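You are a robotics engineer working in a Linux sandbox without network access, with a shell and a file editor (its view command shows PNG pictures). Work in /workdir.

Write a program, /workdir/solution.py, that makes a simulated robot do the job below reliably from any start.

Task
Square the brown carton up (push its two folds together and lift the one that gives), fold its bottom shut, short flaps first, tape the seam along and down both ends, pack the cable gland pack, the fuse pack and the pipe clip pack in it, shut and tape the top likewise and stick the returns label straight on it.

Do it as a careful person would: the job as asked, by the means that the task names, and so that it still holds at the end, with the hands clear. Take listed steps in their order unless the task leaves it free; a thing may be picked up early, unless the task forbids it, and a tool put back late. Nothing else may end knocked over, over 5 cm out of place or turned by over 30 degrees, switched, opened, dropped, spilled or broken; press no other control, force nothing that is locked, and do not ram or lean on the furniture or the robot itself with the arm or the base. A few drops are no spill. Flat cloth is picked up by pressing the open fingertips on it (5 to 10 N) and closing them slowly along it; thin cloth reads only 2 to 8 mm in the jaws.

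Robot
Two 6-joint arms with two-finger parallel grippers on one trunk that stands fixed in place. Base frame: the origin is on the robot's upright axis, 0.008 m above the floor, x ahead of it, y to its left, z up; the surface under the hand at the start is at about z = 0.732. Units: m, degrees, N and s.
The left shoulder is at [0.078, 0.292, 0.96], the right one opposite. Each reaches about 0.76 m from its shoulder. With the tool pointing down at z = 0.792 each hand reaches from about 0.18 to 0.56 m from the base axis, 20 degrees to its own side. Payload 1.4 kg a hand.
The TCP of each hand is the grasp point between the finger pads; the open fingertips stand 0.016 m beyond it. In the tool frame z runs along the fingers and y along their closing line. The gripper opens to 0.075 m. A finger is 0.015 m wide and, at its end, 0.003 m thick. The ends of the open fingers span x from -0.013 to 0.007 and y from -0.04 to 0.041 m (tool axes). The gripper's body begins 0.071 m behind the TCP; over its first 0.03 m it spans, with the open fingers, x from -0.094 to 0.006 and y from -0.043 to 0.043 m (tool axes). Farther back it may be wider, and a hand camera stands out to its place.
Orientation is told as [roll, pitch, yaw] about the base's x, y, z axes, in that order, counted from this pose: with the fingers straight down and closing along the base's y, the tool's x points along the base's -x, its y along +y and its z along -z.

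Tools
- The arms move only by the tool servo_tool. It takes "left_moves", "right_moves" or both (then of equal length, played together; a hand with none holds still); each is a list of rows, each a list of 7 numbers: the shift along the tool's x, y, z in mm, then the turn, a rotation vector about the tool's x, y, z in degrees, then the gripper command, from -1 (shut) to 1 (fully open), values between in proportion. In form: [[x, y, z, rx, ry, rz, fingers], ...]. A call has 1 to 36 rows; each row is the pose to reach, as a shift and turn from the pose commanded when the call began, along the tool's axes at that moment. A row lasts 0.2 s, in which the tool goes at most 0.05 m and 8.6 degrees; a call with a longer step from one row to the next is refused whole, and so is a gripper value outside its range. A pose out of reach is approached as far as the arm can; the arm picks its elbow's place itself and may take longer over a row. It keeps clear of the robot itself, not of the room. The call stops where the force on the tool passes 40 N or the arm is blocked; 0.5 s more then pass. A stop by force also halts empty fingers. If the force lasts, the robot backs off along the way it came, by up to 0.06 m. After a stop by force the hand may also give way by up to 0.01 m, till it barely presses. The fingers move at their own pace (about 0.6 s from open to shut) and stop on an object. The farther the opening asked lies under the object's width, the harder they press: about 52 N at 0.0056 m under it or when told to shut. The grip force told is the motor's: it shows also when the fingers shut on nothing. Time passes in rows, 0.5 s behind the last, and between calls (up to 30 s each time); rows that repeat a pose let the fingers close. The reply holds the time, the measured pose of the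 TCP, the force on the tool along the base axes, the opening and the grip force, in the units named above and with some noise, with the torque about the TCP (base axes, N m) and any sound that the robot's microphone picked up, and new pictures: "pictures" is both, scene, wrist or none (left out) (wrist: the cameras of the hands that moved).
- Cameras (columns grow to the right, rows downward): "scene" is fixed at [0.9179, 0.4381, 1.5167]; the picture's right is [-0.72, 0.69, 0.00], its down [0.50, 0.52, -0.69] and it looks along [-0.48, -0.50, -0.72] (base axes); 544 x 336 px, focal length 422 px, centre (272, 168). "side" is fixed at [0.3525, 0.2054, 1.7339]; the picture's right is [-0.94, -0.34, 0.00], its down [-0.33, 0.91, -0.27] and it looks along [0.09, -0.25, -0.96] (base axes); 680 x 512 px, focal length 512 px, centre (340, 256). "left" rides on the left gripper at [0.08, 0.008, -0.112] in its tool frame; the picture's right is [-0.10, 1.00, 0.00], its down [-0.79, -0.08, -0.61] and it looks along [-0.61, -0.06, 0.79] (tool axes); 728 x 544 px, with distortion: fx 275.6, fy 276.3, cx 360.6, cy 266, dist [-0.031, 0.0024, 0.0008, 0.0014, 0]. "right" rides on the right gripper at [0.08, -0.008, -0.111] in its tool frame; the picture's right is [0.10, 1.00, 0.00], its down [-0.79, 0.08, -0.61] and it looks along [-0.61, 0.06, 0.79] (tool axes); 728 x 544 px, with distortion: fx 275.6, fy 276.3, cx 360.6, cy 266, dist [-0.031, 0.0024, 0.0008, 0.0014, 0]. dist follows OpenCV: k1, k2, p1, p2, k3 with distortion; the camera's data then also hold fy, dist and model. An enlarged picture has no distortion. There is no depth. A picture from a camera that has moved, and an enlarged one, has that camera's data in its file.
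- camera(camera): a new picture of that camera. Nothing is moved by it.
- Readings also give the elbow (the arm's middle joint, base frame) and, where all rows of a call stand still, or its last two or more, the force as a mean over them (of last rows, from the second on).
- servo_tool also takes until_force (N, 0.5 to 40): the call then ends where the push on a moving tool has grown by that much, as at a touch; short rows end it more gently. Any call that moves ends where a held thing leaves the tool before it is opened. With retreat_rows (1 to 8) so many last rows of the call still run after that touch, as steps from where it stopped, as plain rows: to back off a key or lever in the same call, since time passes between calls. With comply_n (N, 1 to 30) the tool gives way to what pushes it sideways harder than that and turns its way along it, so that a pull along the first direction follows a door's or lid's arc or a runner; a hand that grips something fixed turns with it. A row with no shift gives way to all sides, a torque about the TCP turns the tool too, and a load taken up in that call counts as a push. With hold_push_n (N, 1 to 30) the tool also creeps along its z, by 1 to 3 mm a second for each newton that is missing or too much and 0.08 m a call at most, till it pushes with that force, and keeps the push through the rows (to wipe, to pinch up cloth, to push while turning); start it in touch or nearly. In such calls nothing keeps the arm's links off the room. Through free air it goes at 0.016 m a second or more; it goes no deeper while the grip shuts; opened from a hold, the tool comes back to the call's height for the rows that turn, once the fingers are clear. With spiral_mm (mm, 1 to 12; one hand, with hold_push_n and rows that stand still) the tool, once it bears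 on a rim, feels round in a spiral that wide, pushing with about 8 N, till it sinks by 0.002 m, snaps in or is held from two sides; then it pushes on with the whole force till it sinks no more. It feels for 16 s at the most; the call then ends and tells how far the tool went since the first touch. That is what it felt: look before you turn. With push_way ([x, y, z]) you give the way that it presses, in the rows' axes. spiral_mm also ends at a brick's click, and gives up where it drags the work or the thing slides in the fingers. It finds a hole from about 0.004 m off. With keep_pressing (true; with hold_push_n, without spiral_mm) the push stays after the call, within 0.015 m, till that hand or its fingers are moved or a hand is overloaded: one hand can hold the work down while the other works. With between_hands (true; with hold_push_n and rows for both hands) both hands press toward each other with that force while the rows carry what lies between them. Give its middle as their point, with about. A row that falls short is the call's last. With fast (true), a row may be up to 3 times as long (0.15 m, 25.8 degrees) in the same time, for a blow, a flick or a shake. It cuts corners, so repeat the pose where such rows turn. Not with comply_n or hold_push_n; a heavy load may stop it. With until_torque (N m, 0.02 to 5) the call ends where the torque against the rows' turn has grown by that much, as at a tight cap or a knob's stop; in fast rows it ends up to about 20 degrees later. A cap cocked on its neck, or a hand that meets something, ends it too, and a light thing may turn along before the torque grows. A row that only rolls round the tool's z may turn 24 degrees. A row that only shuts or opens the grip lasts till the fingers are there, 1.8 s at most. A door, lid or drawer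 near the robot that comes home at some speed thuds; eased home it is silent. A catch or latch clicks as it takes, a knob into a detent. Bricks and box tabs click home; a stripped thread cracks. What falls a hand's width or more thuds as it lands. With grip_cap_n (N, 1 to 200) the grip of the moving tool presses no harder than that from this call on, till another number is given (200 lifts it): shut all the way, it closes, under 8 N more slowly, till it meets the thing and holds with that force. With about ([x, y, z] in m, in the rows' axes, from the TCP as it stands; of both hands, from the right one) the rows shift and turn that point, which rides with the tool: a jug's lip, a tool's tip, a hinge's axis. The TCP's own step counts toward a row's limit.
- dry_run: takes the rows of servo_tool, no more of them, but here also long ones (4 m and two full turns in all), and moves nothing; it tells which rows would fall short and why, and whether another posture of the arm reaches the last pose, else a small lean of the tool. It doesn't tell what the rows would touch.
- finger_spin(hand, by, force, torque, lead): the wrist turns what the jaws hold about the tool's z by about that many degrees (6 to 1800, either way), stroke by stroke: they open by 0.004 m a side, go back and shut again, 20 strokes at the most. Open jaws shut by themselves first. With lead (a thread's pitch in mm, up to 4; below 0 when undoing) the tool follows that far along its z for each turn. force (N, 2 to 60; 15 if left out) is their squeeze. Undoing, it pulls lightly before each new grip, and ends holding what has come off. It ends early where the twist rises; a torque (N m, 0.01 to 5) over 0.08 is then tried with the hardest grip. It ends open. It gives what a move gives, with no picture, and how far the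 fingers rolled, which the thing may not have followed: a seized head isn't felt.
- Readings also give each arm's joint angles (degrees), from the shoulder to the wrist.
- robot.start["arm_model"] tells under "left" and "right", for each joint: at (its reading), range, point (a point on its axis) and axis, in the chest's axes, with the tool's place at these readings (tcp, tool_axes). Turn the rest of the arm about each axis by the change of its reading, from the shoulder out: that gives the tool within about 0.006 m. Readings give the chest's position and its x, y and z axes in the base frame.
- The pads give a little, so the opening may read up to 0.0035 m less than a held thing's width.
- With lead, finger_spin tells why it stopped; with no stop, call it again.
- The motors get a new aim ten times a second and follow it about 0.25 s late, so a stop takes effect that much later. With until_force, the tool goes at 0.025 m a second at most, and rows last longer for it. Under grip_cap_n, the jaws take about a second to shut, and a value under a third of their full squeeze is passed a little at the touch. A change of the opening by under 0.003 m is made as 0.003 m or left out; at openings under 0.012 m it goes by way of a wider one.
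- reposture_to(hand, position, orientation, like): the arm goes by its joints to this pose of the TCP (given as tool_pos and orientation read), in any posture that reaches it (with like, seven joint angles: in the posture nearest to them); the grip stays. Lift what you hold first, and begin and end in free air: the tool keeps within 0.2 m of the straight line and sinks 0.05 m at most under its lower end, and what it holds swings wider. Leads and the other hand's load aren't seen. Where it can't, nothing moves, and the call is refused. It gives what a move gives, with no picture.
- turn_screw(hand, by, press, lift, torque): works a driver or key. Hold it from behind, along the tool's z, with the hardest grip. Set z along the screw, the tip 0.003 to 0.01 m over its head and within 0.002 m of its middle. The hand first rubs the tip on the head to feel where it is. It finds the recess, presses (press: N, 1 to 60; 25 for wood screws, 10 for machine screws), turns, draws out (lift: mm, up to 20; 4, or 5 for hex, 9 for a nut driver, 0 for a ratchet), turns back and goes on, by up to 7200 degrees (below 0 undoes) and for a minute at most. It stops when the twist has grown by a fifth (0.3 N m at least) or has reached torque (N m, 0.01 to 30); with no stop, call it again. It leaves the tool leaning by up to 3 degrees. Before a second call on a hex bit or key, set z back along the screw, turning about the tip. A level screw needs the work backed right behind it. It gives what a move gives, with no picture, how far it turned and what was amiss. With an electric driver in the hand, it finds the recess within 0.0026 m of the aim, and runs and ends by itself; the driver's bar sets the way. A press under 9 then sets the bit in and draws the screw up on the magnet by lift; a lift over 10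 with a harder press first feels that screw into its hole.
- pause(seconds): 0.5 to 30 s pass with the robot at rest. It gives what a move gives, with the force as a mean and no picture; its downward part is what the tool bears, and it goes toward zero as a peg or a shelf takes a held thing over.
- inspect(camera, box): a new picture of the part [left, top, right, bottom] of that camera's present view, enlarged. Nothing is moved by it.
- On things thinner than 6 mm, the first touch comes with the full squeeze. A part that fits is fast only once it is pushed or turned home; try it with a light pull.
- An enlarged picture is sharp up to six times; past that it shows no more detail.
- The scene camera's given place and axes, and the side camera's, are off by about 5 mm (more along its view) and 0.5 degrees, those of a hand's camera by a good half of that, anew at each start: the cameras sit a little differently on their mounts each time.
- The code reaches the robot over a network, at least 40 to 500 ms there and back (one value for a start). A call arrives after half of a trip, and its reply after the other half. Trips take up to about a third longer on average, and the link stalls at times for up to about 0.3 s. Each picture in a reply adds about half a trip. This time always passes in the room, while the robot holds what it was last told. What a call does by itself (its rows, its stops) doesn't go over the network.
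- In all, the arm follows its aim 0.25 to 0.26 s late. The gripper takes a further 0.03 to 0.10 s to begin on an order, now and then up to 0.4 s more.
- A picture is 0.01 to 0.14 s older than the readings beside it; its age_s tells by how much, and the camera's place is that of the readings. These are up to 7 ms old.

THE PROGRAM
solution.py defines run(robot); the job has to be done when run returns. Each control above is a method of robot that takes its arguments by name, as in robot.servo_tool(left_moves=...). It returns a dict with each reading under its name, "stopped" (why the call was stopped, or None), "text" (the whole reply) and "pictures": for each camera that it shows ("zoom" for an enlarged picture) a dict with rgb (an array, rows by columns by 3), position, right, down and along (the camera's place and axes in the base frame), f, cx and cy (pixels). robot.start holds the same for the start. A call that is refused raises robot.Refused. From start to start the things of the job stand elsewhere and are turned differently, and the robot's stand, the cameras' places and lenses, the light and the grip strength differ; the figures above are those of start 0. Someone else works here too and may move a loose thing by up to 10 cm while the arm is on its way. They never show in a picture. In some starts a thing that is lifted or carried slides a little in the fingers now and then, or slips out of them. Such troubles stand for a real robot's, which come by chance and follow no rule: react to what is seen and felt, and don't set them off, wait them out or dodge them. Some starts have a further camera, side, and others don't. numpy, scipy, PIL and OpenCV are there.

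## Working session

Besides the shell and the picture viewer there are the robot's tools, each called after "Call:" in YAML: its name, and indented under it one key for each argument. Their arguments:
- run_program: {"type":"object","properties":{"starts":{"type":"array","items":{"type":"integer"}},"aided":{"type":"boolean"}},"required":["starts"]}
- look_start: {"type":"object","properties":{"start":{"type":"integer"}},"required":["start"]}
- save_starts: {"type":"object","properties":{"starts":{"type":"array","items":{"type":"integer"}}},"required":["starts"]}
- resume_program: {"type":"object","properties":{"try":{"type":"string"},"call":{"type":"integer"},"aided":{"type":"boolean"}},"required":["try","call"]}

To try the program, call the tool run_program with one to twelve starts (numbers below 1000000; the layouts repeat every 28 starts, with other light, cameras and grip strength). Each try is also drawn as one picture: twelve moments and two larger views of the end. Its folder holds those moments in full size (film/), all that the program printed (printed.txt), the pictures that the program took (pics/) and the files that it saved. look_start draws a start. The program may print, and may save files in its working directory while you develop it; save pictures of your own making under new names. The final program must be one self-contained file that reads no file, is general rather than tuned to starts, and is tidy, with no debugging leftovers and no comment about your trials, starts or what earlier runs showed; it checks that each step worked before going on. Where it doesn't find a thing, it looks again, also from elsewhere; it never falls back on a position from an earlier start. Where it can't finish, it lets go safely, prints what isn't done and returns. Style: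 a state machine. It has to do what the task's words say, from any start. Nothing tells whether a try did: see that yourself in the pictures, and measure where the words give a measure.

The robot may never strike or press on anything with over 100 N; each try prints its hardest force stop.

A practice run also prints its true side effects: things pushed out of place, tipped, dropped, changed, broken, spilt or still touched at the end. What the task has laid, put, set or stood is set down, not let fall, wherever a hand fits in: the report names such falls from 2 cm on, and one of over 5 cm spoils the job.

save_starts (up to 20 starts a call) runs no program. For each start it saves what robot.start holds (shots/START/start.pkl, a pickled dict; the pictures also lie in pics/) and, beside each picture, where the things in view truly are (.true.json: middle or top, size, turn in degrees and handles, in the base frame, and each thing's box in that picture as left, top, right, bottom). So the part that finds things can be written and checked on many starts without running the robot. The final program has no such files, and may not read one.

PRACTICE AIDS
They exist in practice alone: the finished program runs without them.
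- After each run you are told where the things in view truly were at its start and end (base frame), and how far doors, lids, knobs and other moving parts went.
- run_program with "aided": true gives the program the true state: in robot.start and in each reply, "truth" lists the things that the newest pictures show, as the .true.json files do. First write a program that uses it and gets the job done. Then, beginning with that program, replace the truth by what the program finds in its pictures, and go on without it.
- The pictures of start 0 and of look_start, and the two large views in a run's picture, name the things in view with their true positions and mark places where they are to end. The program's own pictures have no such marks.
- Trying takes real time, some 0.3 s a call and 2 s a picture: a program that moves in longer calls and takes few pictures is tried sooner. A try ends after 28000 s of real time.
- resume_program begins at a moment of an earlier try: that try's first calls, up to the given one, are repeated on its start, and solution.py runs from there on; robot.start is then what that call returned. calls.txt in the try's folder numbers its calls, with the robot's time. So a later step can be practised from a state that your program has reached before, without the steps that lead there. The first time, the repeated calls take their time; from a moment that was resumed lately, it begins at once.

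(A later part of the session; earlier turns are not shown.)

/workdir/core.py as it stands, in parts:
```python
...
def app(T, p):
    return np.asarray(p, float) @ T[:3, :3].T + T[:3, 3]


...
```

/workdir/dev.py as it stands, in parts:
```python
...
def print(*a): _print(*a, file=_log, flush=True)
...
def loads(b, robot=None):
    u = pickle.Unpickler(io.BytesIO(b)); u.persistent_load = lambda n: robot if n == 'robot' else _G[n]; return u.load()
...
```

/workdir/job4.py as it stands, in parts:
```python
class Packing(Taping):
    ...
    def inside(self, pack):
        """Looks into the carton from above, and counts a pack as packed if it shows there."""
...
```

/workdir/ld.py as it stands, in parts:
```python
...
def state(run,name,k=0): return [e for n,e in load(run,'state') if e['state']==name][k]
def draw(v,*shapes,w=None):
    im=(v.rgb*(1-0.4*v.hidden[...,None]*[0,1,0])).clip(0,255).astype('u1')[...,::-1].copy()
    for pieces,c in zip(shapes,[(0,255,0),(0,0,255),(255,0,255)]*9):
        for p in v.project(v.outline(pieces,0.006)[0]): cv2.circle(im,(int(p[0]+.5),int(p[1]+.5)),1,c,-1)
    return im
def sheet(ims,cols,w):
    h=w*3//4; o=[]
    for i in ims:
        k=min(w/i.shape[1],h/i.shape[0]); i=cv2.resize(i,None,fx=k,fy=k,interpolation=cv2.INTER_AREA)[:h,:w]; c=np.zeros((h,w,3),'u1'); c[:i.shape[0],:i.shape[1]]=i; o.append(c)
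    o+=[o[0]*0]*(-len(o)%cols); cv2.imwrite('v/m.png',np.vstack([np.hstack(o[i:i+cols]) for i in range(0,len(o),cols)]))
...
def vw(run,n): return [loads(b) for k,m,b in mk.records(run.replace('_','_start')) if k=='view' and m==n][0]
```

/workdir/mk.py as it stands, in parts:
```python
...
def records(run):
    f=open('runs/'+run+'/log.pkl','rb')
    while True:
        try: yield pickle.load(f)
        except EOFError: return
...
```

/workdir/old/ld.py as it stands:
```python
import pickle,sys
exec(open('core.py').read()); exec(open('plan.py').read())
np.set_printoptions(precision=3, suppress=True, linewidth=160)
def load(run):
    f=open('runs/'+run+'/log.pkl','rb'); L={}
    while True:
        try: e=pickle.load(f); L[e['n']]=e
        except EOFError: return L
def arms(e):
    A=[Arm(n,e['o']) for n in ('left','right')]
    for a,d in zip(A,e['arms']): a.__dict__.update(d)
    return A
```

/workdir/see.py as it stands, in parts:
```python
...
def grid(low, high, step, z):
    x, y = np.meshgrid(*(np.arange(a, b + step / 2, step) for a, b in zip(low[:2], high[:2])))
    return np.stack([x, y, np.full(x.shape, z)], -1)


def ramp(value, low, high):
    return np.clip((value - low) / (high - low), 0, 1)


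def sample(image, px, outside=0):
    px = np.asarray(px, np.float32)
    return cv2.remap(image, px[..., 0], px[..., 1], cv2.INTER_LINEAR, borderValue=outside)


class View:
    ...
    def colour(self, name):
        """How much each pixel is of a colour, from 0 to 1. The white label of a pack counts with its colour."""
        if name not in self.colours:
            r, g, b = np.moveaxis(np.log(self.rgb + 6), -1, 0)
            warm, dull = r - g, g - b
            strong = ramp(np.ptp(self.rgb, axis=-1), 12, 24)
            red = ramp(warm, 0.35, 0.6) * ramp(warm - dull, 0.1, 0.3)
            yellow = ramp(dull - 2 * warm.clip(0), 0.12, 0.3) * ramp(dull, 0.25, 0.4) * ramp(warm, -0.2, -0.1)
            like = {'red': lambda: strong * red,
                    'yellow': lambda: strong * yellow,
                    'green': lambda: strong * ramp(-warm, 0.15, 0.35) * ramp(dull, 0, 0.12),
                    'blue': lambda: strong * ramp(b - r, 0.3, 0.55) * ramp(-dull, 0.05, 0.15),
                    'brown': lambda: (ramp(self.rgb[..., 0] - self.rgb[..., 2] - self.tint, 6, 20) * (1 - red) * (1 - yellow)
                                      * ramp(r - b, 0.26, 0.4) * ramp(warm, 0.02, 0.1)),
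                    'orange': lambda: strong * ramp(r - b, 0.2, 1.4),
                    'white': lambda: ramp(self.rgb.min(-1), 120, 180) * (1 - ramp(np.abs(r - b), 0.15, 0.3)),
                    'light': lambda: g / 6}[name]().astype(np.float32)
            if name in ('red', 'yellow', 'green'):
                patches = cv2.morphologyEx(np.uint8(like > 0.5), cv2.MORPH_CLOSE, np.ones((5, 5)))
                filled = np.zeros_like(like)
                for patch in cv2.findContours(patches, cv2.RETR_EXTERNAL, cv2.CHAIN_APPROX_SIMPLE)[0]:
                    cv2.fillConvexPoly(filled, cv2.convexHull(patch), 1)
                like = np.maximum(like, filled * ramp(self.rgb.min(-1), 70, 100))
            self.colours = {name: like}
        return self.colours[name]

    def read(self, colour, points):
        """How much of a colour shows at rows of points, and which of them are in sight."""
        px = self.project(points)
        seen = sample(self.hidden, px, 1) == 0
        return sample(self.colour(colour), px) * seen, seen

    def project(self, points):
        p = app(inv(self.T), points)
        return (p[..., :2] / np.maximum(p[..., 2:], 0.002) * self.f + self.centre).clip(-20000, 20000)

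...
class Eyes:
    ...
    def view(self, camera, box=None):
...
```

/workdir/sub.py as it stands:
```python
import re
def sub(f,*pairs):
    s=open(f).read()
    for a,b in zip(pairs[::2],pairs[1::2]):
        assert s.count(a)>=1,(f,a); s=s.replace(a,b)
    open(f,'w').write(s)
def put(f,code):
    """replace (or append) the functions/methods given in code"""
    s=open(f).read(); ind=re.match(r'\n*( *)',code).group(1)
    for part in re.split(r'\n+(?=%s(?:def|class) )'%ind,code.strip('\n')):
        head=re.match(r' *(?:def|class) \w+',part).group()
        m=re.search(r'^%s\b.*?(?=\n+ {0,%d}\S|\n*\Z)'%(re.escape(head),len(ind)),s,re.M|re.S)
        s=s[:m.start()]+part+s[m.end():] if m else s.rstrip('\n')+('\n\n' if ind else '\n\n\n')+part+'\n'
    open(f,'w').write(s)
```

```bash
cd /workdir && python3 - <<'E'
from sub import *
sub('see.py',"            self.colours = {name: like}\n","            self.colours = dict([*self.colours.items(), (name, like)][-2:])\n")
E
cat job4.py; W=140 ./lg 137_102 377 410
```

```text
class Packing(Taping):
    """Turning the carton over and filling it."""

    def turn_over(self):
        """From here on the carton's frame points to its top."""
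        self.carton = Carton(self.carton.B @ pose(R=rot(X, 180)), 180 - self.carton.corner, OPENED, SHUT)
        return self.turn

    def turn(self):
        """Lifted off its middle, the carton swings round by a quarter turn."""
        distance, angle = apart(self.carton.B, self.work @ ON_ITS_SIDE)
        if distance < 0.035 and angle < 12:
            return self.stand
        self.lift_by_walls(PIVOT, 0.187 if angle > 60 else 0.135, self.work @ ON_ITS_SIDE)
        return self.turn

    def take_pack(self):
        arm, room = self.left, self.room
        pack = next((pack for pack in room.packs if 'pack the ' + pack.name not in self.done), None)
        if pack is None:
            return self.fold_short_flaps
        self.centre()
        try:
            plan_packing(arm, room, pack, self.carton)
        except Setback:
            self.put_aside(pack, app(self.carton.B, rim(0.3, 0.24, FLOOR)))
        self.fetch(arm, pack, lambda: plan_packing(arm, room, pack, self.carton))
        return self.stow_pack

    def stow_pack(self):
        body, arm, B = self.body, self.left, self.carton.B
        pack = next(pack for pack in self.room.packs if pack.held is not None)
        self.stand_by(self.right, [Balls(arm.balls(ik(arm.sign, way_in(B, pack, pack.held))[0]).reshape(-1, 4))])
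        body.travel(arm, way_in(B, pack, pack.held)[0], self.obstacles())
        self.check_hold(arm, pack)
        if self.moved():
            return self.stow_pack
        poses = list(way_in(B, pack, pack.held))
        for k, T in enumerate(poses[:-1]):
            body.go(arm, T, speed=0.06)
            if np.linalg.norm(arm.error()) > 0.018:
                body.go(arm, poses[k::-1], speed=0.06)
                raise Setback('the hand does not go into the carton')
            body.settle(arm, tries=2)
        for aside in np.outer([0, 0.005, 0.009], np.sign(BERTHS[pack.name].across) * B[:3, 1]):
            above, down = (shifted(T, aside) for T in poses[-2:])
            body.go(arm, [above, down, Way(down, -1.5 * Z)], speed=0.04)
            if arm.error()[2] < 0.005:
                break
        if arm.error()[2] > 0.02:
            body.go(arm, poses[::-1], speed=0.06)
            raise Setback('the %s does not go down into the carton' % pack.name)
        arm.carry()
        pack.T, pack.held = arm.T @ inv(pack.held), None
        body.go(arm, arm.goal)
        body.grip(arm, pack.size[1] + 0.007)
        body.go(arm, poses[-2::-1], speed=0.06)
        if not self.inside(pack):
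            raise Setback('the %s is not in the carton' % pack.name)
        return self.take_pack

    def inside(self, pack):
        """Looks into the carton from above, and counts a pack as packed if it shows there."""
        self.rest(self.left, self.obstacles(), -20)
        self.look_at(self.right, app(self.carton.B, 0.03 * X), (0.33, 0.38), 0.97)
        amount = self.eyes.view('right').read(pack.colour, app(self.carton.B, grid((-0.1, -0.07), (0.1, 0.07), 0.005, 0)))[0]
        if amount.sum() * 0.005 ** 2 > 0.15 * pack.size[0] * pack.size[1]:
            self.done.add('pack the ' + pack.name)
        return 'pack the ' + pack.name in self.done
~ 377 hold ('0,0,-1', '0,0,0', '399,275,774') ('403,270,779', 0)
= 377 stow_pack 1409s wall 88 fbf=90 lbf=90 @446,-88,793 y-45 t90
  378 travel r 303,-258,1021 e -1,-1,-1 F -0,-0,1 g 0
  379 travel l 491,-109,986 e -1,2,-0 F 0,-0,0 g 52
~ 380 hold ('-2,0,-8', '0,0,0', '497,-112,981') ('494,-110,987', 41)
~ 383 carton 0.8995098039215687 3 share 0.90 442,-86,792 y-45.5 c93 0,0,0,0
  384 stow_pack l 495,-111,980 e 1,2,-6 F -2,1,2 g 52
  385 settle l 496,-112,985 e 2,1,-1 F -3,1,3 g 52
  386 settle l 495,-113,986 e 0,-0,-1 F -2,1,3 g 52
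  387 stow_pack l 492,-113,903 e -1,-1,1 F -0,-0,0 g 52
  388 stow_pack l 489,-109,831 e -1,1,2 F -1,0,1 g 52
  389 settle l 491,-111,831 e 0,-0,1 F -0,0,0 g 52
  390 stow_pack l 498,-98,777 e -3,0,-6 F 1,-0,-2 g 52
  391 stow_pack l 512,-117,785 e -3,-0,-6 F 1,-1,-1 g 52
  392 grip l 512,-117,785 e -3,-0,-6 F 1,-1,-1 g 61
  393 stow_pack l 503,-132,997 e -1,-1,-4 F -0,0,1 g 61
  394 travel l 291,383,1020 e -1,-1,-2 F -1,-0,1 g 0
  395 travel r 437,-163,966 e 1,0,0 F 0,0,0 g 0
!SETBACK 396 the cable gland pack is not in the carton ['stow_pack:2472']
stow_pack: the cable gland pack is not in the carton
  397 come_away l 291,383,1020 e -1,-1,-2 F -1,-0,1 g 0 | r 438,-163,966 e 1,-0,0 F 0,0,0 g 0
  398 travel l 303,298,1020 e -5,-2,-2 F -0,-0,1 g 0
  399 travel r 306,-301,1021 e -2,-1,-1 F -0,-0,0 g 0
= 399 take_pack 1450s wall 88 bbf=90 rbf=90 @447,-88,793 y-45 t90
~ 403 carton 0.811373092926491 4 share 0.81 442,-88,792 y-45.5 c92 0,0,0,0
!SETBACK 403 the left arm has no room ['take_pack:2439', 'put_aside:1962', 'carry:1952', 'fetch:1885', 'plan_aside:1255', 'plan_carry:1236',
take_pack: the left arm has no room
  404 come_away l 303,298,1020 e -5,-2,-2 F -0,-0,1 g 0 | r 306,-301,1021 e -2,-1,-1 F -0,-0,0 g 0
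  405 travel l 303,298,1020 e -5,-2,-2 F -0,-0,1 g 0
  406 travel r 306,-301,1021 e -2,-1,-1 F -0,-0,0 g 0
= 406 take_pack 1457s wall 88 bbf=90 rbf=90 @447,-88,793 y-45 t90
~ 410 carton 0.7933425797503467 4 share 0.79 442,-88,792 y-45.5 c92 0,0,0,0
!SETBACK 410 the left arm has no room ['take_pack:2439', 'put_aside:1962', 'carry:1952', 'fetch:1885', 'plan_aside:1255', 'plan_carry:1236',
take_pack: the left arm has no room
```

```bash
cd /workdir && cat step4.py; sed -n 1,135p room.py
```

```text
# ---------------------------------------------------------------- turning the carton over and packing it

PIVOT, ON_ITS_SIDE = (0, 0.04, 0.007), pose((0, 0.03, 0.079), rot(Z, -12) @ rot(X, 90))
FLOOR = -0.045
Berth = namedtuple('Berth', 'across lean height')
BERTHS = {'cable gland pack': Berth(0.039, 20, 0), 'pipe clip pack': Berth(-0.034, -10, 0), 'fuse pack': Berth(0.004, 0, 0.039)}


def packing_holds(pack):
    return pack_holds(pack, (-50, -40, -30), pack.size[0] / 2 - 0.022)


def way_in(B, pack, held):
    """Poses of the tool from above the open carton down to a pack's berth. The hand only just fits in: it goes
    down midway between the end walls, and leans to lay the pack to one side."""
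    across, lean, height = BERTHS[pack.name]
    facing, tilt = rot(Z, heading(-held[:, 0])), np.degrees(np.arccos(-held[2, 2]))
    corners = cuboid(pack.size, pack.middle)
    outline = np.vstack([corners, app(held, [(-0.096, 0, -0.05), (0.099, 0, -0.134)])])

    def tool(least_tilt, up):
        R = rot(X, lean) @ rot(Y, min(0, tilt - least_tilt)) @ facing
        along = outline @ R[0]
        return pose((0.002 - (along.max() + along.min()) / 2, across - min(up, 0.045) * sin(lean),
                     FLOOR + height + up - (corners @ R[2]).min()), R) @ held

    return B @ [tool(60, 0.19 - height), tool(53, 0.11 - height), tool(42, 0.045), tool(40, 0)]


def plan_packing(arm, room, pack, carton):
    holds, around = packing_holds(pack), room.around(*room.packs)
    ways = [way_in(carton.B, pack, held) for held in holds.held]
    cost = Options(arm, ways, [around] * 4, pack.size[1], holds.cost + 6 * (holds.held[:, 2, 2] + cos(45)) ** 2).rating
    cost = rate_holds(arm, pack.T @ holds.taken, room.around(pack) + carton.blocks(), OPEN, cost)
    if cost.min() > 6:
        raise Setback('the %s lies awkwardly' % pack.name)
    return holds.taken[cost.argmin()], holds.held[cost.argmin()], None


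# ---------------------------------------------------------------- the things on the table

def disc(radius, middle):
    return np.array([(radius * cos(a), radius * sin(a), 0) for a in range(0, 360, 18)]) + middle


class Thing:
    """Something that stands on the table: the pieces of it that show a colour, the box that encloses it,
    and the stretch of table and the turns in which it is looked for."""

    def __init__(self, name, colour, pieces, size, middle, region, yaws, load=None):
        self.name, self.colour, self.pieces, self.region, self.yaws = name, colour, pieces, region, yaws
        self.size, self.middle, self.load = np.array(size), np.array([*middle, size[2] / 2]), load
        self.T = self.held = self.holder = None
        self.fallen = False

    def burden(self, arm, held):
        """Tells an arm that it holds the thing, with the tool at this pose in the thing's frame."""
        H, load, self.holder = inv(held), self.load, arm.name
        arm.carry(load.weight, app(H, load.middle), app(H, load.contact), np.column_stack([app(H, load.balls[:, :3]), load.balls[:, 3]]))
        return arm

    def find_hold(self, view, tool, held):
        """Between the jaws the thing can have slid. Returns the tool's pose in its frame, or None if it is not made out.
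        Nothing can be told while its main piece is hidden by the hand or right under the lens."""
        def shape(x):
            return [app(tool @ inv(held @ pose(x[:3], rot(Z, x[3]))), piece) for piece in self.pieces]

        if self.fallen or (app(inv(held), self.pieces[0].mean(0))[::2] < [-0.05, -0.025]).any():
            return held
        x, share = max((fit([view], shape, self.colour, (along, 0, out, 0), (0.02, 0.004, 0.02, 3), (0.016, 0.008, 0.004, 0.003))
                        for along, out in ((0, 0), (0.02, 0), (-0.02, 0), (0, -0.02))), key=lambda found: found[1])
        return held @ pose(x[:3] * [1, 0, 1]) if share > 0.5 else None

    def block(self, T=None):
        return Block(self.T if T is None else T, self.size, self.middle)

    def refine(self, views, z, guess, play=0.003):
        """Fits the thing to the views, with some play in its height. That counts in full only if more than one piece is seen."""
        x, share = fit(views, lambda x: [app(place(x, x[3]), piece) for piece in self.pieces], self.colour, [*guess, z], (0.02, 0.02, 10, play))
        T = place(x, x[3])
        seen = sorted(sum(len(view.edges([app(T, piece)], self.colour, 0.004)[0]) for view in views) for piece in self.pieces)
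        return share * min(1, seen[-2:][0] / 15), T

    def candidates(self, views, z, region):
        corners = np.concatenate(self.pieces)
        extent = np.sqrt(np.ptp(corners[:, 0]) * np.ptp(corners[:, 1]))
        step = 0.02 if extent > 0.2 else 0.008
        spots = patches(views, self.colour, *region, z + min(0.08, 0.9 * corners[:, 2].max()), extent)
        radius = 5 * step + np.linalg.norm(self.middle[:2]) * 1.5
        return sorted((search(views, self.pieces, self.colour, np.array([*spot[:2], z]), radius, step, self.yaws)
                       for spot in spots), key=lambda found: -found[0])

    def find(self, views, z, enough=0.55):
        """Looks for the thing where it was last, then anywhere. Returns whether it was found."""
        if self.fallen:
            return len(views) > 2 and self.find_fallen(views, z)
        tries = []
        if self.T is not None:
            tries.append(self.refine(views, z, spot_of(self.T)))
        if not tries or tries[0][0] < 0.8:
            tries += [self.refine(views, z, x) for _, x in self.candidates(views, z, self.region)[:1]]
        share, T = max(tries, key=lambda found: found[0], default=(0, None))
        if share > enough:
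            self.T = pose((*T[:2, 3], z), T[:3, :3])
        return share > enough

    def postures(self):
        """The ways in which the thing can rest on the table."""
        return [pose(-(self.pieces[0] @ R[2]).min() * Z, R) for R in (rot(X, 0), rot(X, 90), rot(Y, 90))]

    def agreement(self, views, T):
        """How well whatever else shows of the thing suits a pose. Unless it lies as it did, it is found by its last piece alone."""
        return 1

    def find_fallen(self, views, z):
        found = []
        for posture in self.postures():
            part, pieces = copy(self), self.pieces if posture[2, 2] > 0.5 else self.pieces[-1:]
            posture = shifted(posture, app(posture, pieces[0].mean(0)) * [-1, -1, 0])
            part.pieces, part.yaws = [app(posture, piece) for piece in pieces], range(0, 180 * len(pieces), 10)
            for (_, x), turn in product(part.candidates(views, z, WHOLE_TABLE), (0, 180)):
                share, T = part.refine(views, z, x + turn * Z, 0.005)
                T = place(spot_of(T), z) @ posture
                found.append((share * self.agreement(views, T) * (0.7 + 0.3 * len(pieces)), T))
        score, T = max(found, key=lambda one: one[0], default=(0, None))
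        if score > 0.4:
            self.T = T
        return score > 0.4


def ajar(corner):
    """The pieces of the carton as it opens, in the frame of the flat one."""
    return carton_pieces(pose((0.075 * (cos(corner) - 1), 0, BOARD + 0.075 * sin(corner)), rot(X, 90)), corner=corner)


class Blank(Thing):
    """The carton before it is squared. An attempt at that may leave it ajar."""
    corner = FLAT

    def gauge(self, views):
        def shape(x):
            return [app(place(x, self.T[2, 3]), piece) for piece in ajar(x[3])]

        x, share = max((fit(views, shape, self.colour, [*spot_of(self.T), corner], (0.02, 0.02, 10, 15), (0.03, 0.015, 0.006, 0.004))
                        for corner in (FLAT, 25, 50, 80)), key=lambda found: found[1])
        if share > 0.55:
            self.T, self.corner = place(x, self.T[2, 3]), FLAT if x[3] < 8 else x[3]
            self.pieces, self.size[2] = ajar(self.corner), 2 * BOARD + WIDTH * sin(self.corner)
            self.middle[2] = self.size[2] / 2


class Gun(Thing):
    """The tape gun also rests on its hub, or on edge in three ways. Its roll and hub tell these apart."""

    def postures(self):
        on_edge = [pose(height * Z, rot(X, -90) @ rot(Z, turn)) for turn, height in ((-22, 0.061), (51, 0.059), (187, 0.053))]
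        return [pose(), pose(0.047 * Z, rot(X, 180))] + on_edge

    def agreement(self, views, T):
        hits = []
        for view in views:
            facing = unit(app(inv(T), view.T[:3, 3]))[2]
            brown, seen = view.read('brown', app(T, ROLL[None, (facing > -0.25) | (ROLL[:, 1] > 0.025)]))
            blue, shows = view.read('blue', app(T, (HUB[None] + HUB.mean(0)) / 2))
            hits += [*brown[seen], *np.abs(blue - (facing < 0))[shows & (abs(facing) > 0.25)]]
        return sum(hits) / (len(hits) + 1)


LEFT_PART, MIDDLE_PART = ((0.05, -0.3), (0.9, 0.7)), ((0.2, -0.45), (0.72, 0.25))
RIGHT_PART, BACK_PART = ((-0.05, -0.85), (0.85, -0.1)), ((0.4, -0.6), (1.0, 0.45))
WHOLE_TABLE = (0, -0.85), (0.9, 0.7)
TABLE, LABEL_HEIGHT = 1.38, 0.0755
```

```bash
cd /workdir && cat > t.py <<'E'
exec(open('ld.py').read())
run='137_102'; R=run.replace('_','_start'); job=state(R,'stow_pack')['job']
v=vw(run,396)['view']; pack=job.room.packs[0]
pts=app(job.carton.B, grid((-0.1, -0.07), (0.1, 0.07), 0.005, 0))
am,seen=v.read(pack.colour,pts); print(pack.colour, am.sum()*25e-6/(pack.size[0]*pack.size[1]), seen.mean())
im=draw(v); c=(v.colour(pack.colour)*255).astype('u1')
sheet([im,cv2.cvtColor(c,8)],2,700)
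p=v.project(np.array([.503,-.1,.785])).astype(int); print(p); print(v.rgb[p[1]-12:p[1]+13:6,p[0]-12:p[0]+13:6].round().astype(int).reshape(-1,3).tolist(), v.gains)
E
python3 t.py
```

```text
yellow 0.10146155815433572 0.9697224558452481
[384 191]
[[137, 125, 118], [173, 157, 152], [171, 156, 150], [129, 115, 109], [161, 136, 90], [172, 154, 150], [148, 134, 128], [174, 159, 154], [173, 156, 150], [170, 151, 130], [172, 157, 151], [116, 103, 96], [174, 158, 153], [166, 149, 144], [150, 136, 130], [170, 155, 149], [170, 155, 150], [174, 159, 154], [134, 119, 113], [153, 137, 130], [171, 151, 130], [149, 134, 128], [133, 121, 114], [167, 151, 144], [164, 148, 141]] [0.807 0.746 0.771]
```

View /workdir/v/m.png

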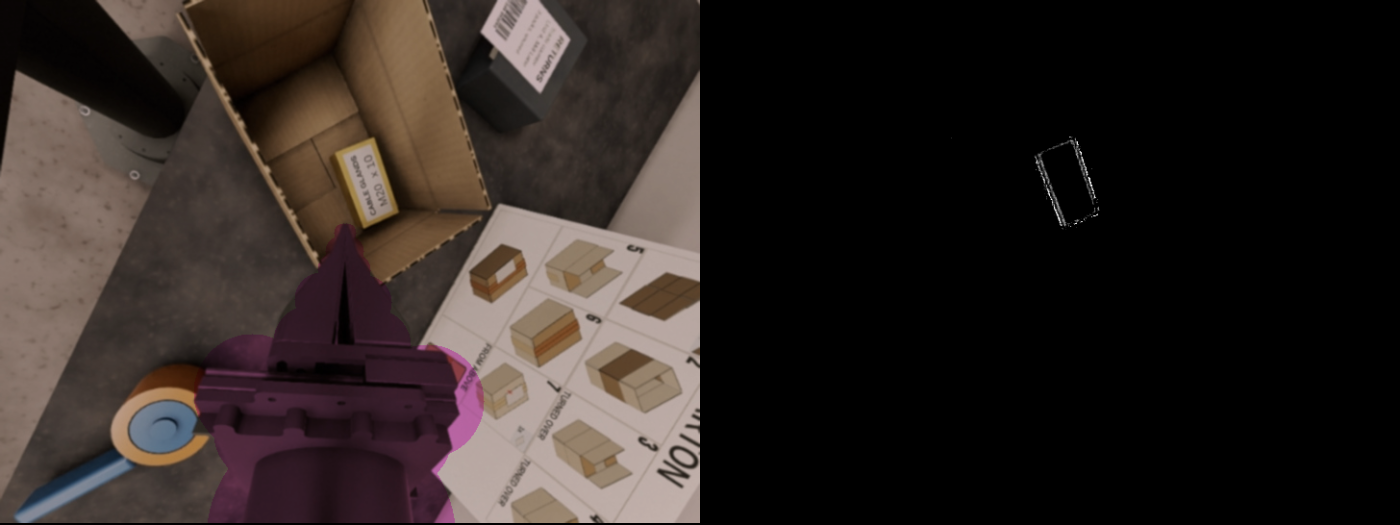

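```bash
cd /workdir && cat > t.py <<'E'
exec(open('ld.py').read())
import os
def raw(v,name,thr,k):
    r, g, b = np.moveaxis(np.log(v.rgb + 6), -1, 0)
    warm, dull = r - g, g - b
    strong = ramp(np.ptp(v.rgb, axis=-1), 12, 24)
    like={'red':ramp(warm, 0.35, 0.6) * ramp(warm - dull, 0.1, 0.3),'yellow':ramp(dull - 2 * warm.clip(0), 0.12, 0.3) * ramp(dull, 0.25, 0.4) * ramp(warm, -0.2, -0.1),'green':ramp(-warm, 0.15, 0.35) * ramp(dull, 0, 0.12)}[name]*strong
    like=like.astype('f4')
    patches = cv2.morphologyEx(np.uint8(like > thr), cv2.MORPH_CLOSE, np.ones((k, k)))
    filled = np.zeros_like(like)
    for patch in cv2.findContours(patches, cv2.RETR_EXTERNAL, cv2.CHAIN_APPROX_SIMPLE)[0]:
        cv2.fillConvexPoly(filled, cv2.convexHull(patch), 1)
    return np.maximum(like, filled * ramp(v.rgb.min(-1), 70, 100)).astype('f4')
for d in sorted(glob.glob('runs/1[23][47]_start*'))+sorted(glob.glob('runs/11[09]_start*')):
    run=d[5:]
    if not os.path.exists(d+'/log.pkl'): continue
    last=None; prev=None; out=[]
    for k,n,b in mk.records(run):
        if k=='view': last=b
        if k=='state':
            e=loads(b)
            if prev and prev['state']=='stow_pack' and e['state']=='take_pack':
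                w=loads(last)
                if w['camera']=='right':
                    v=w['view']; job=e['job']; pts=app(job.carton.B, grid((-0.1, -0.07), (0.1, 0.07), 0.005, 0)); px=v.project(pts); seen=sample(v.hidden,px,1)==0
                    out.append(' '.join('%d/%d'%tuple(100*(sample(raw(v,p.colour,*a),px)*seen).sum()*25e-6/(p.size[0]*p.size[1]) for a in ((.5,5),(.2,5))) for p in job.room.packs)); g=v.gains
            prev=e
    if out: print(run[:3],run[9:],' | '.join(out), (g/g[1]).round(2))
E
python3 t.py
```

```text
124 77 102/102 0/0 0/0 | 102/102 89/89 0/0 | 69/71 61/61 100/101 [1.11 1.   1.13]
124 78 99/99 0/0 0/0 | 104/104 64/64 0/0 | 70/70 44/44 100/100 [1.06 1.   1.11]
124 79 102/102 0/0 0/0 | 104/104 85/85 0/0 | 79/80 47/48 107/107 [1.09 1.   1.08]
124 80 106/106 1/1 0/0 | 106/106 77/77 0/0 | 102/110 48/48 114/114 [0.99 1.   1.02]
124 81 111/111 0/0 0/0 | 107/107 74/74 0/0 | 73/79 39/39 106/106 [0.96 1.   1.01]
124 86 108/108 0/0 0/0 | 113/113 84/84 0/0 | 76/81 44/44 104/106 [0.93 1.   1.11]
124 87 108/108 0/0 0/0 | 107/107 75/75 0/0 | 71/72 48/49 105/106 [0.98 1.   0.96]
134 82 98/98 0/0 0/0 | 92/92 74/74 0/0 | 71/95 35/35 89/99 [1.02 1.   1.  ]
134 84 88/88 0/0 0/0 | 86/88 102/102 0/0 | 55/56 65/66 103/104 [1.05 1.   1.05]
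134 85 89/89 0/0 0/0 | 73/73 79/79 0/0 | 50/52 34/34 94/94 [0.93 1.   1.01]
134 88 108/108 0/0 0/0 | 105/105 86/86 0/0 | 83/84 50/50 102/103 [0.96 1.   1.15]
134 89 113/113 0/0 0/0 | 112/112 87/87 0/0 | 73/73 50/50 107/107 [1.19 1.   1.  ]
134 92 101/101 0/0 0/0 | 98/98 85/85 0/0 | 73/73 50/50 96/96 [1.02 1.   1.06]
134 94 114/114 0/0 0/0 | 108/108 82/82 0/0 | 94/98 43/44 108/108 [1.16 1.   0.94]
137 101 100/100 0/0 0/0 | 102/102 84/84 0/0 | 66/66 53/53 104/105 [1.06 1.   0.95]
137 102 9/35 0/0 0/0 [1.08 1.   1.03]
137 104 114/114 1/1 0/0 | 116/116 95/95 0/0 | 95/107 64/64 109/110 [1.   1.   1.05]
137 106 96/96 0/0 0/0 | 94/94 79/79 0/0 | 62/63 44/44 100/100 [1.09 1.   1.05]
110 68 92/92 3/3 0/0 | 81/81 74/74 0/0 | 61/66 31/32 88/88 [0.96 1.   0.91]
110 69 80/80 0/0 0/0 | 79/79 69/69 0/0 [1.  1.  0.9]
110 73 107/107 0/0 0/0 | 107/107 94/94 0/0 | 77/81 55/55 116/116 [1.04 1.   1.01]
110 74 111/111 0/0 0/0 | 102/102 82/82 0/0 | 71/79 53/53 101/101 [0.91 1.   1.04]
119 57 90/90 0/0 0/0 | 83/83 72/72 0/0 | 48/49 19/20 79/79 [1.   1.   0.97]
119 71 116/116 0/0 0/0 | 112/112 75/75 0/0 | 78/80 36/36 94/95 [1.04 1.   1.05]
119 75 96/96 0/0 0/0 | 96/96 84/84 0/0 | 65/67 45/45 101/101 [0.98 1.   0.88]
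119 76 119/119 0/0 0/0 | 115/115 84/84 0/0 | 83/93 56/56 112/112 [1.   1.   1.07]
119 90 0/0 0/0 0/0 | 0/0 0/0 0/0 | 0/0 0/0 0/0 [0.98 1.   1.05]
```

```bash
cd /workdir && python3 - <<'E'
from sub import *
sub('job4.py','''        """Looks into the carton from above, and counts a pack as packed if it shows there."""''',
'''        """Looks into the carton from above, and counts a pack as packed if its colour shows there.
        A little of that will do if something covers the card where the pack was laid."""''',
'''        amount = self.eyes.view('right').read(pack.colour, app(self.carton.B, grid((-0.1, -0.07), (0.1, 0.07), 0.005, 0)))[0]
        if amount.sum() * 0.005 ** 2 > 0.15 * pack.size[0] * pack.size[1]:
''','''        view = self.eyes.view('right')
        area = view.read(pack.colour, app(self.carton.B, grid((-0.1, -0.07), (0.1, 0.07), 0.005, 0)))[0].sum() * 0.005 ** 2
        card, seen = view.read('brown', app(pack.T, grid(-pack.size / 4, pack.size / 4, 0.005, pack.size[2])))
        covered = not pack.fallen and card.sum() < 0.5 * seen.sum()
        if area > (0.01 if covered else 0.12) * pack.size[0] * pack.size[1]:
''','''        if not self.inside(pack):
''','''        if not self.inside(pack):
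            pack.fallen = True
''')
E
W=150 ./lg 137_98 412 470 "travel|settle"; cat > t.py <<'E'
exec(open('ld.py').read())
run='137_102'; R=run.replace('_','_start'); job=state(R,'take_pack',1)['job']
v=vw(run,396)['view']; pack=job.room.packs[0]
card, seen = v.read('brown', app(pack.T, grid(-pack.size / 4, pack.size / 4, 0.005, pack.size[2]))); print(card.sum(),seen.sum())
E
python3 t.py
```

```text
~ 412 carton 0.7529215358931552 4 share 0.75 454,-89,788 y-44.9 c93 0,0,0,0
  416 fetch l 502,305,748 e 3,1,2 F 1,-0,-2 g 75
  418 grip l 499,305,745 e -0,0,-1 F 1,-0,-2 g 53
  419 fetch l 474,324,763 e -5,0,-4 F -1,0,4 g 53
~ 420 hold ('2,0,-0', '0,0,0', '475,323,764') ('475,324,767', 1)
= 420 stow_pack 1421s wall 88 lbf=90 @457,-88,786 y-45 t90
!STOP 422 stopped in row 5 (left hand): the held thing left the tool; the commanded pose is now the measured one
stow_pack: an arm has been stopped
  424 come_away l 568,254,918 e 1,0,1 F -0,-0,0 g 1 | r 304,-257,1021 e 0,0,-1 F -0,-0,1 g 0
~ 433 cable gland pack False 1 share 1.00 False ('581,275,783', -77.0) 0,0,100 90
~ 435 cable gland pack False 2 share 1.00 False ('581,275,783', -77.0) 0,0,100 90
~ 437 cable gland pack True 3 share 0.79 ('584,254', 102) ('581,275,783', -77.0) -100,0,0 90
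  443 prod l 589,231,825 e -1,2,1 F -1,-1,1 g 1
~ 446 cable gland pack False 1 share 0.79 False ('510,313,760', -86.0) -100,0,0 90
~ 448 cable gland pack False 2 share 0.79 False ('510,313,760', -86.0) -100,0,0 90
~ 450 cable gland pack True 3 share 0.40 ('488,312', 93) ('510,313,760', -86.0) 0,100,0 90
  454 prod l 462,311,776 e -1,0,-2 F -3,-1,2 g 1
~ 457 cable gland pack False 1 share 0.40 False ('553,318,760', -73.0) 0,100,0 90
~ 459 cable gland pack False 2 share 0.40 False ('553,318,760', -73.0) 0,100,0 90
~ 461 cable gland pack True 3 share 0.12 ('534,314', 107) ('553,318,760', -73.0) 0,100,0 90
  465 prod l 594,332,778 e -2,-1,-0 F -0,-0,0 g 1
~ 468 cable gland pack False 1 share 0.12 False ('518,306,760', -73.0) 0,100,0 90
~ 470 cable gland pack False 2 share 0.12 False ('518,306,760', -73.0) 0,100,0 90
3.781243 66
```

```bash
cd /workdir && grep -n "def plan_topple" -A26 step*.py | cut -d- -f3-; grep -n "prod(" job*.py; sed -n 19,120p plan.py; grep -n "class Body" -A135 core.py | cut -d- -f2- | sed -n 1,135p
```

```text
step1.py:207:def plan_topple(arms, room, thing, around):
    """A fingertip pushes over a thing that stands on edge: the gun onto its plate, a pack onto either face.
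    Returns the plan and the arm."""
    thick, found = thing.size[2], []
    middle = app(thing.T, [*thing.pieces[0].mean(0)[:2], thick / 2])
    for side, arm in product([-1] if thing is room.gun else [-1, 1], arms):
        push = side * thing.T[:3, 2]
        landing, (R, off) = middle + 0.06 * push, leaning(push, 112)
        tight = np.exp((0.04 - min(room.inset(landing), *(o.distance(landing) for o in around[1:]))) / 0.02)
        poses = at([middle + (middle[2] - room.z - 0.011) * Z + (d - thick / 2) * push for d in (-0.025, 0.008 + 0.9 * thick)], R)
        with suppress(Setback):
            found.append((Options(arm, poses, [around + [thing.block()], around], 0, 2 * off + tight).best(), arm))
    if not found:
        raise Setback('the %s is out of reach' % thing.name)
    return min(found, key=lambda way: way[0].cost)


def in_reach(arm, room, thing, holds, worst=5):
    with suppress(Setback):
        return rate_holds(arm, thing.T @ holds.taken, room.around(thing), thing.load.gap, holds.cost).min() < worst


def rate_holds(arm, poses, around, gap, cost):
    return Options(arm, np.stack([backed(poses), poses], 1), [around] * 2, gap, cost).rating


def plan_draw(arm, room, thing, obstacles):
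job0.py:261:    def prod(self, arm, plan, moved=bool):
job1.py:146:        self.prod(arm, plan, self.moved)
job9.py:74:                self.prod(arm, plan)

class Options:
    """Sequences of poses by which an arm could do a step, rated by how well they keep from the arm's
    limits and from the obstacles, which are given for each pose. The fingers' ends may touch things."""

    def __init__(self, arm, poses, obstacles, gaps=0.0, cost=0.0, most=400, touch=True):
        poses = np.asarray(poses)
        free = arm.leeway(poses).min(1)
        cost = cost + 3 * np.exp(-free.clip(0) / 7)
        order = np.array([k for k in np.argsort(cost) if free[k] > 3], int)
        if len(order) > most:
            order = order[(np.linspace(0, 1, most) ** 2 * (len(order) - most)).astype(int) + np.arange(most)]
        if not len(order):
            raise Setback('the %s arm cannot reach' % arm.name)
        q = ik(arm.sign, poses[order])[0]
        balls = np.stack([arm.balls(q[:, k], g) for k, g in enumerate(np.broadcast_to(gaps, q.shape[1]))], 1)
        rest = np.delete(balls, [0, 1, 10, 11], -2) if touch else balls
        wanted = np.linalg.norm(rest[0, 0, :, :3] - app(poses[order[0], 0], TIP), axis=-1)
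        wanted = np.clip(0.3 * wanted, 0.005 if touch else 0.02, 0.03)
        room = np.min([(o.distance(rest[:, k, :, :3]) - rest[:, k, :, 3]) / wanted
                       for k, some in enumerate(obstacles) for o in some + TRUNK], (0, 2))
        fits = room > -0.1
        if not fits.any():
            raise Setback('the %s arm has no room' % arm.name)
        self.poses, self.balls = poses[order][fits], balls[fits]
        self.cost = (cost[order] + 3 * np.exp(-3 * room))[fits]
        self.rating = np.full(len(poses), np.inf)
        self.rating[order[fits]] = self.cost

    def beside(self, balls):
        """The costs with the other arm's balls, given for each pose, in the way."""
        room = np.min([(Balls(theirs).distance(mine[..., :3]) - mine[..., 3]).min(1)
                       for mine, theirs in zip(np.swapaxes(self.balls, 0, 1), cycle(balls))], 0)
        return self.cost + 4 * np.exp(-room / 0.015), room

    def best(self, balls=None):
        cost, room = (self.cost, np.ones(len(self.cost))) if balls is None else self.beside(balls)
        k = cost.argmin()
        if room[k] < 0.004:
            raise Setback('the arms would be in each other\'s way')
        return Plan(self.poses[k], self.balls[k], cost[k])


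Plan = namedtuple('Plan', 'poses balls cost')


def together(a, b):
    """The best plans for two arms that go through their poses side by side."""
    found = []
    for i in {0, a.beside(b.balls[b.cost.argmin()])[0].argmin()}:
        for _ in range(2):
            j = b.beside(a.balls[i])[0].argmin()
            cost = a.beside(b.balls[j])[0]
            i = cost.argmin()
        found.append((cost[i] + b.cost[j], j))
    j = min(found)[1]
    return a.best(b.balls[j]), Plan(b.poses[j], b.balls[j], b.cost[j])


def leaning(toward, within):
    """The attitudes whose fingers point within an angle of a direction, and a cost for how far they are off it."""
    along = ATTITUDES[:, :, 2] @ unit(toward)
    return ATTITUDES[along > cos(within)], 1 - along[along > cos(within)]


def gripping(toward, within):
    """Those of them in which the fingertips grip a face in that direction. Their edge on the camera's side is slippery."""
    R, off = leaning(toward, within)
    x, _, z = (toward @ R).T
    grips = (x < 0.55 * z) & (x > -0.8 * z)
    return R[grips], off[grips]


# ---------------------------------------------------------------- the carton

LENGTH, WIDTH, FLAP, BOARD, SLOT = 0.22, 0.15, 0.075, 0.004, 0.006
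FLAT, OPENED, SHUT = 2, (0, 0, 0, 0), (90, 90, 90, 90)      # angles: of the corners at first, and of the flaps


def cuboid(size, middle=(0, 0, 0)):
    return np.array([(x, y, z) for x in (-0.5, 0.5) for y in (-0.5, 0.5) for z in (-0.5, 0.5)]) * size + middle


def flap_frame(B, side, angle=0.0, corner=90.0):
    """The frame of an upper flap: origin on its hinge, z toward its edge, x out of its outer face. B is the
    carton's frame, with x along the seam toward the right. Sides count from there: 0 and 2 are the short ones."""
    if side % 2:
        hinge = pose((0.075 * cos(corner), 0.075 * sin(corner), 0.0505), rot(Z, 90))
    else:
        hinge = pose((0.11, 0, 0.047), rot(Z, corner - 90))
    return B @ np.diag([-1, -1, 1, 1] if side > 1 else [1] * 4) @ hinge @ pose((BOARD / 2, 0, 0), rot(Y, -angle))


def carton_pieces(B, upper=OPENED, lower=OPENED, corner=90.0):
    """The corners of the walls and flaps."""
    pieces = []
    for side in range(4):
        span, height = (LENGTH, 0.101) if side % 2 else (WIDTH, 0.094)
        pieces.append(app(flap_frame(B, side, 0, corner), cuboid((BOARD, span, height), (0, 0, -height / 2))))
        flap = cuboid((BOARD, span - SLOT, FLAP), (0, 0, FLAP / 2))
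        pieces.append(app(flap_frame(B, side, upper[side], corner), flap))
        pieces.append(app(flap_frame(B @ np.diag([1, 1, -1, 1]), side, lower[side], corner), flap))
360:class Body:
    """Both arms."""

    def __init__(self, robot):
        self.robot, self.heard, self.trail = robot, '', []
        self.left, self.right = self.arms = Arm('left', robot.start), Arm('right', robot.start)

    def take(self, reply):
        for arm in self.arms:
            arm.read(reply)
        self.heard += ' '.join(re.findall('heard: (.*)', reply['text']))
        return reply

    def move(self, left=None, right=None, speed=0.2, rest=0, by_joints=False, **options):
        """Leads the arms through waypoints together."""
        ways = {}
        for arm, way in ((self.left, left), (self.right, right)):
            if way is not None:
                ways[arm] = [w if isinstance(w, Way) else Way(w) for w in (way if isinstance(way, list) else [way])]
        rows = []
        for i in range(max(map(len, ways.values()))):
            legs = {arm: (Way(arm.goal, arm.force, arm.order), way[min(i, len(way) - 1)]) for arm, way in ways.items()}
            count = max(self.rows_for(arm, a.T, b.T, speed, by_joints) for arm, (a, b) in legs.items())
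            self.trail.append({arm: None if by_joints else Way(arm.goal, gap=arm.order) for arm in ways})
            for t in np.arange(1, count + 1) / count:
                rows.append({})
                for arm, (a, b) in legs.items():
                    if by_joints:
                        T = fk(arm.sign, (1 - t) * ik(arm.sign, a.T)[0] + t * ik(arm.sign, b.T)[0])[0]
                    else:
                        T = blend(a.T, b.T, t)
                    arm.order = a.gap if b.gap is None else b.gap if by_joints else (1 - t) * a.gap + t * b.gap
                    rows[-1][arm] = arm.step(T, (1 - t) * a.force + t * b.force), arm.order
        self.play(rows + rows[-1:] * rest, options)

    @staticmethod
    def rows_for(arm, A, B, speed, by_joints):
        length, angle = apart(A, B)
        if by_joints:
            angle = max(angle, np.abs(ik(arm.sign, A)[0] - ik(arm.sign, B)[0]).max())
        return max(1, int(np.ceil(max(length / (0.2 * speed), angle / min(8.3, 3 + 25 * speed)))))

    def play(self, rows, options):
        """Sends rows of commands. A stop makes both arms slack, so one that only holds still is told its command
        again. Something that slides out of a hand which carries nothing is no reason to stop."""
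        moving, through, self.heard, patience = list(rows[0]), True, '', len(rows) + 2
        while rows:
            batch, last = [], {arm: arm.command for arm in rows[0]}
            for row in rows:
                parts = max(self.rows_for(arm, last[arm], T, 0.24, False) for arm, (T, _) in row.items())
                batch += [{arm: (blend(last[arm], T, (k + 1) / parts), gap) for arm, (T, gap) in row.items()}
                          for k in range(parts)]
                last = {arm: T for arm, (T, _) in row.items()}
            moves = {}
            for arm in last:
                steps = [(inv(arm.command) @ row[arm][0], row[arm][1]) for row in batch[:36]]
                moves[arm.name + '_moves'] = [
                    [*(1000 * D[:3, 3]).tolist(), *rotvec(D[:3, :3]).tolist(), min(1.0, float(2 * gap / OPEN - 1))]
                    for D, gap in steps]
                arm.command = batch[:36][-1][arm][0]
            resting = {arm: arm.told for arm in self.arms if arm not in last}
            reply = self.take(self.robot.servo_tool(**moves, **options))
            stop, rows = reply['stopped'], batch[36:]
            if stop:
                still = {arm: (arm.command, arm.order) for arm in self.arms if arm not in moving and through and patience}
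                for arm in self.arms:
                    arm.command, arm.adrift = resting.get(arm, arm.told), True
                through &= 'left the tool' in stop and not any(arm.weight and arm.name + ' hand' in stop for arm in self.arms)
                rows, patience = [still] * bool(still), patience - 1
                if through and patience > 0:
                    rows = [{**still, **row} for row in batch[int(re.search(r'\d+|$', stop).group() or 36):] or batch[-1:]]
            elif 'out of reach' in reply['text']:
                for arm in last:
                    arm.halted()
                    self.anchor(arm)
                raise Setback('an arm has fallen short')
        if not through:
            for arm in moving:
                arm.halted()
            raise Setback('an arm has been stopped')

    def clear(self, *arms):
        """Notes that these arms are in free air."""
        self.trail.append(dict.fromkeys(arms))

    def go(self, arm, way, **options):
        self.move(**{arm.name: way}, **options)

    def other(self, arm):
        return self.right if arm is self.left else self.left

    def travel(self, arm, T, obstacles, gap=None):
        """Takes an arm to T through free air."""
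        poses = arm.route(T, obstacles, self.other(arm), max(arm.gap, gap or 0))
        if poses is None:
            raise Setback('no free way for the %s arm' % arm.name)
        if arm.adrift:
            self.anchor(arm)
        self.go(arm, [Way(P, gap=gap) for P in poses], by_joints=True)

    def settle(self, *arms, within=0.002, blocked=(), tries=3):
        """Corrects the arms until their contact points are where they are meant to be. Returns whether they are."""
        for left in range(tries, -1, -1):
            off = [arm for arm in arms if
                   np.linalg.norm(arm.error() - sum((d * (d @ arm.error()) for d in blocked), np.zeros(3))) > within]
            if not off or not left:
                return not off
            for arm in off:
                arm.correct(blocked)
            self.move(**{arm.name: Way(arm.goal, arm.force) for arm in off})

    def grip(self, arm, gap, cap=200):
        self.go(arm, Way(arm.goal, arm.force, gap), rest=7, grip_cap_n=cap)
        return arm.gap

    def wait(self, seconds):
        self.take(self.robot.pause(seconds=seconds))

    def anchor(self, arm):
        """Rows count from an arm's last command. When a call has ended early that is in doubt, so it is given one outright."""
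        T, arm.adrift = arm.limited(arm.told), True
        angles = Rotation.from_matrix(T[:3, :3] @ DOWN).as_euler('xyz', degrees=True)
        with suppress(self.robot.Refused):
            self.take(self.robot.reposture_to(hand=arm.name, position=T[:3, 3].tolist(), orientation=angles.tolist(), like=list(arm.joints)))
            arm.command, arm.adrift = T, False
```

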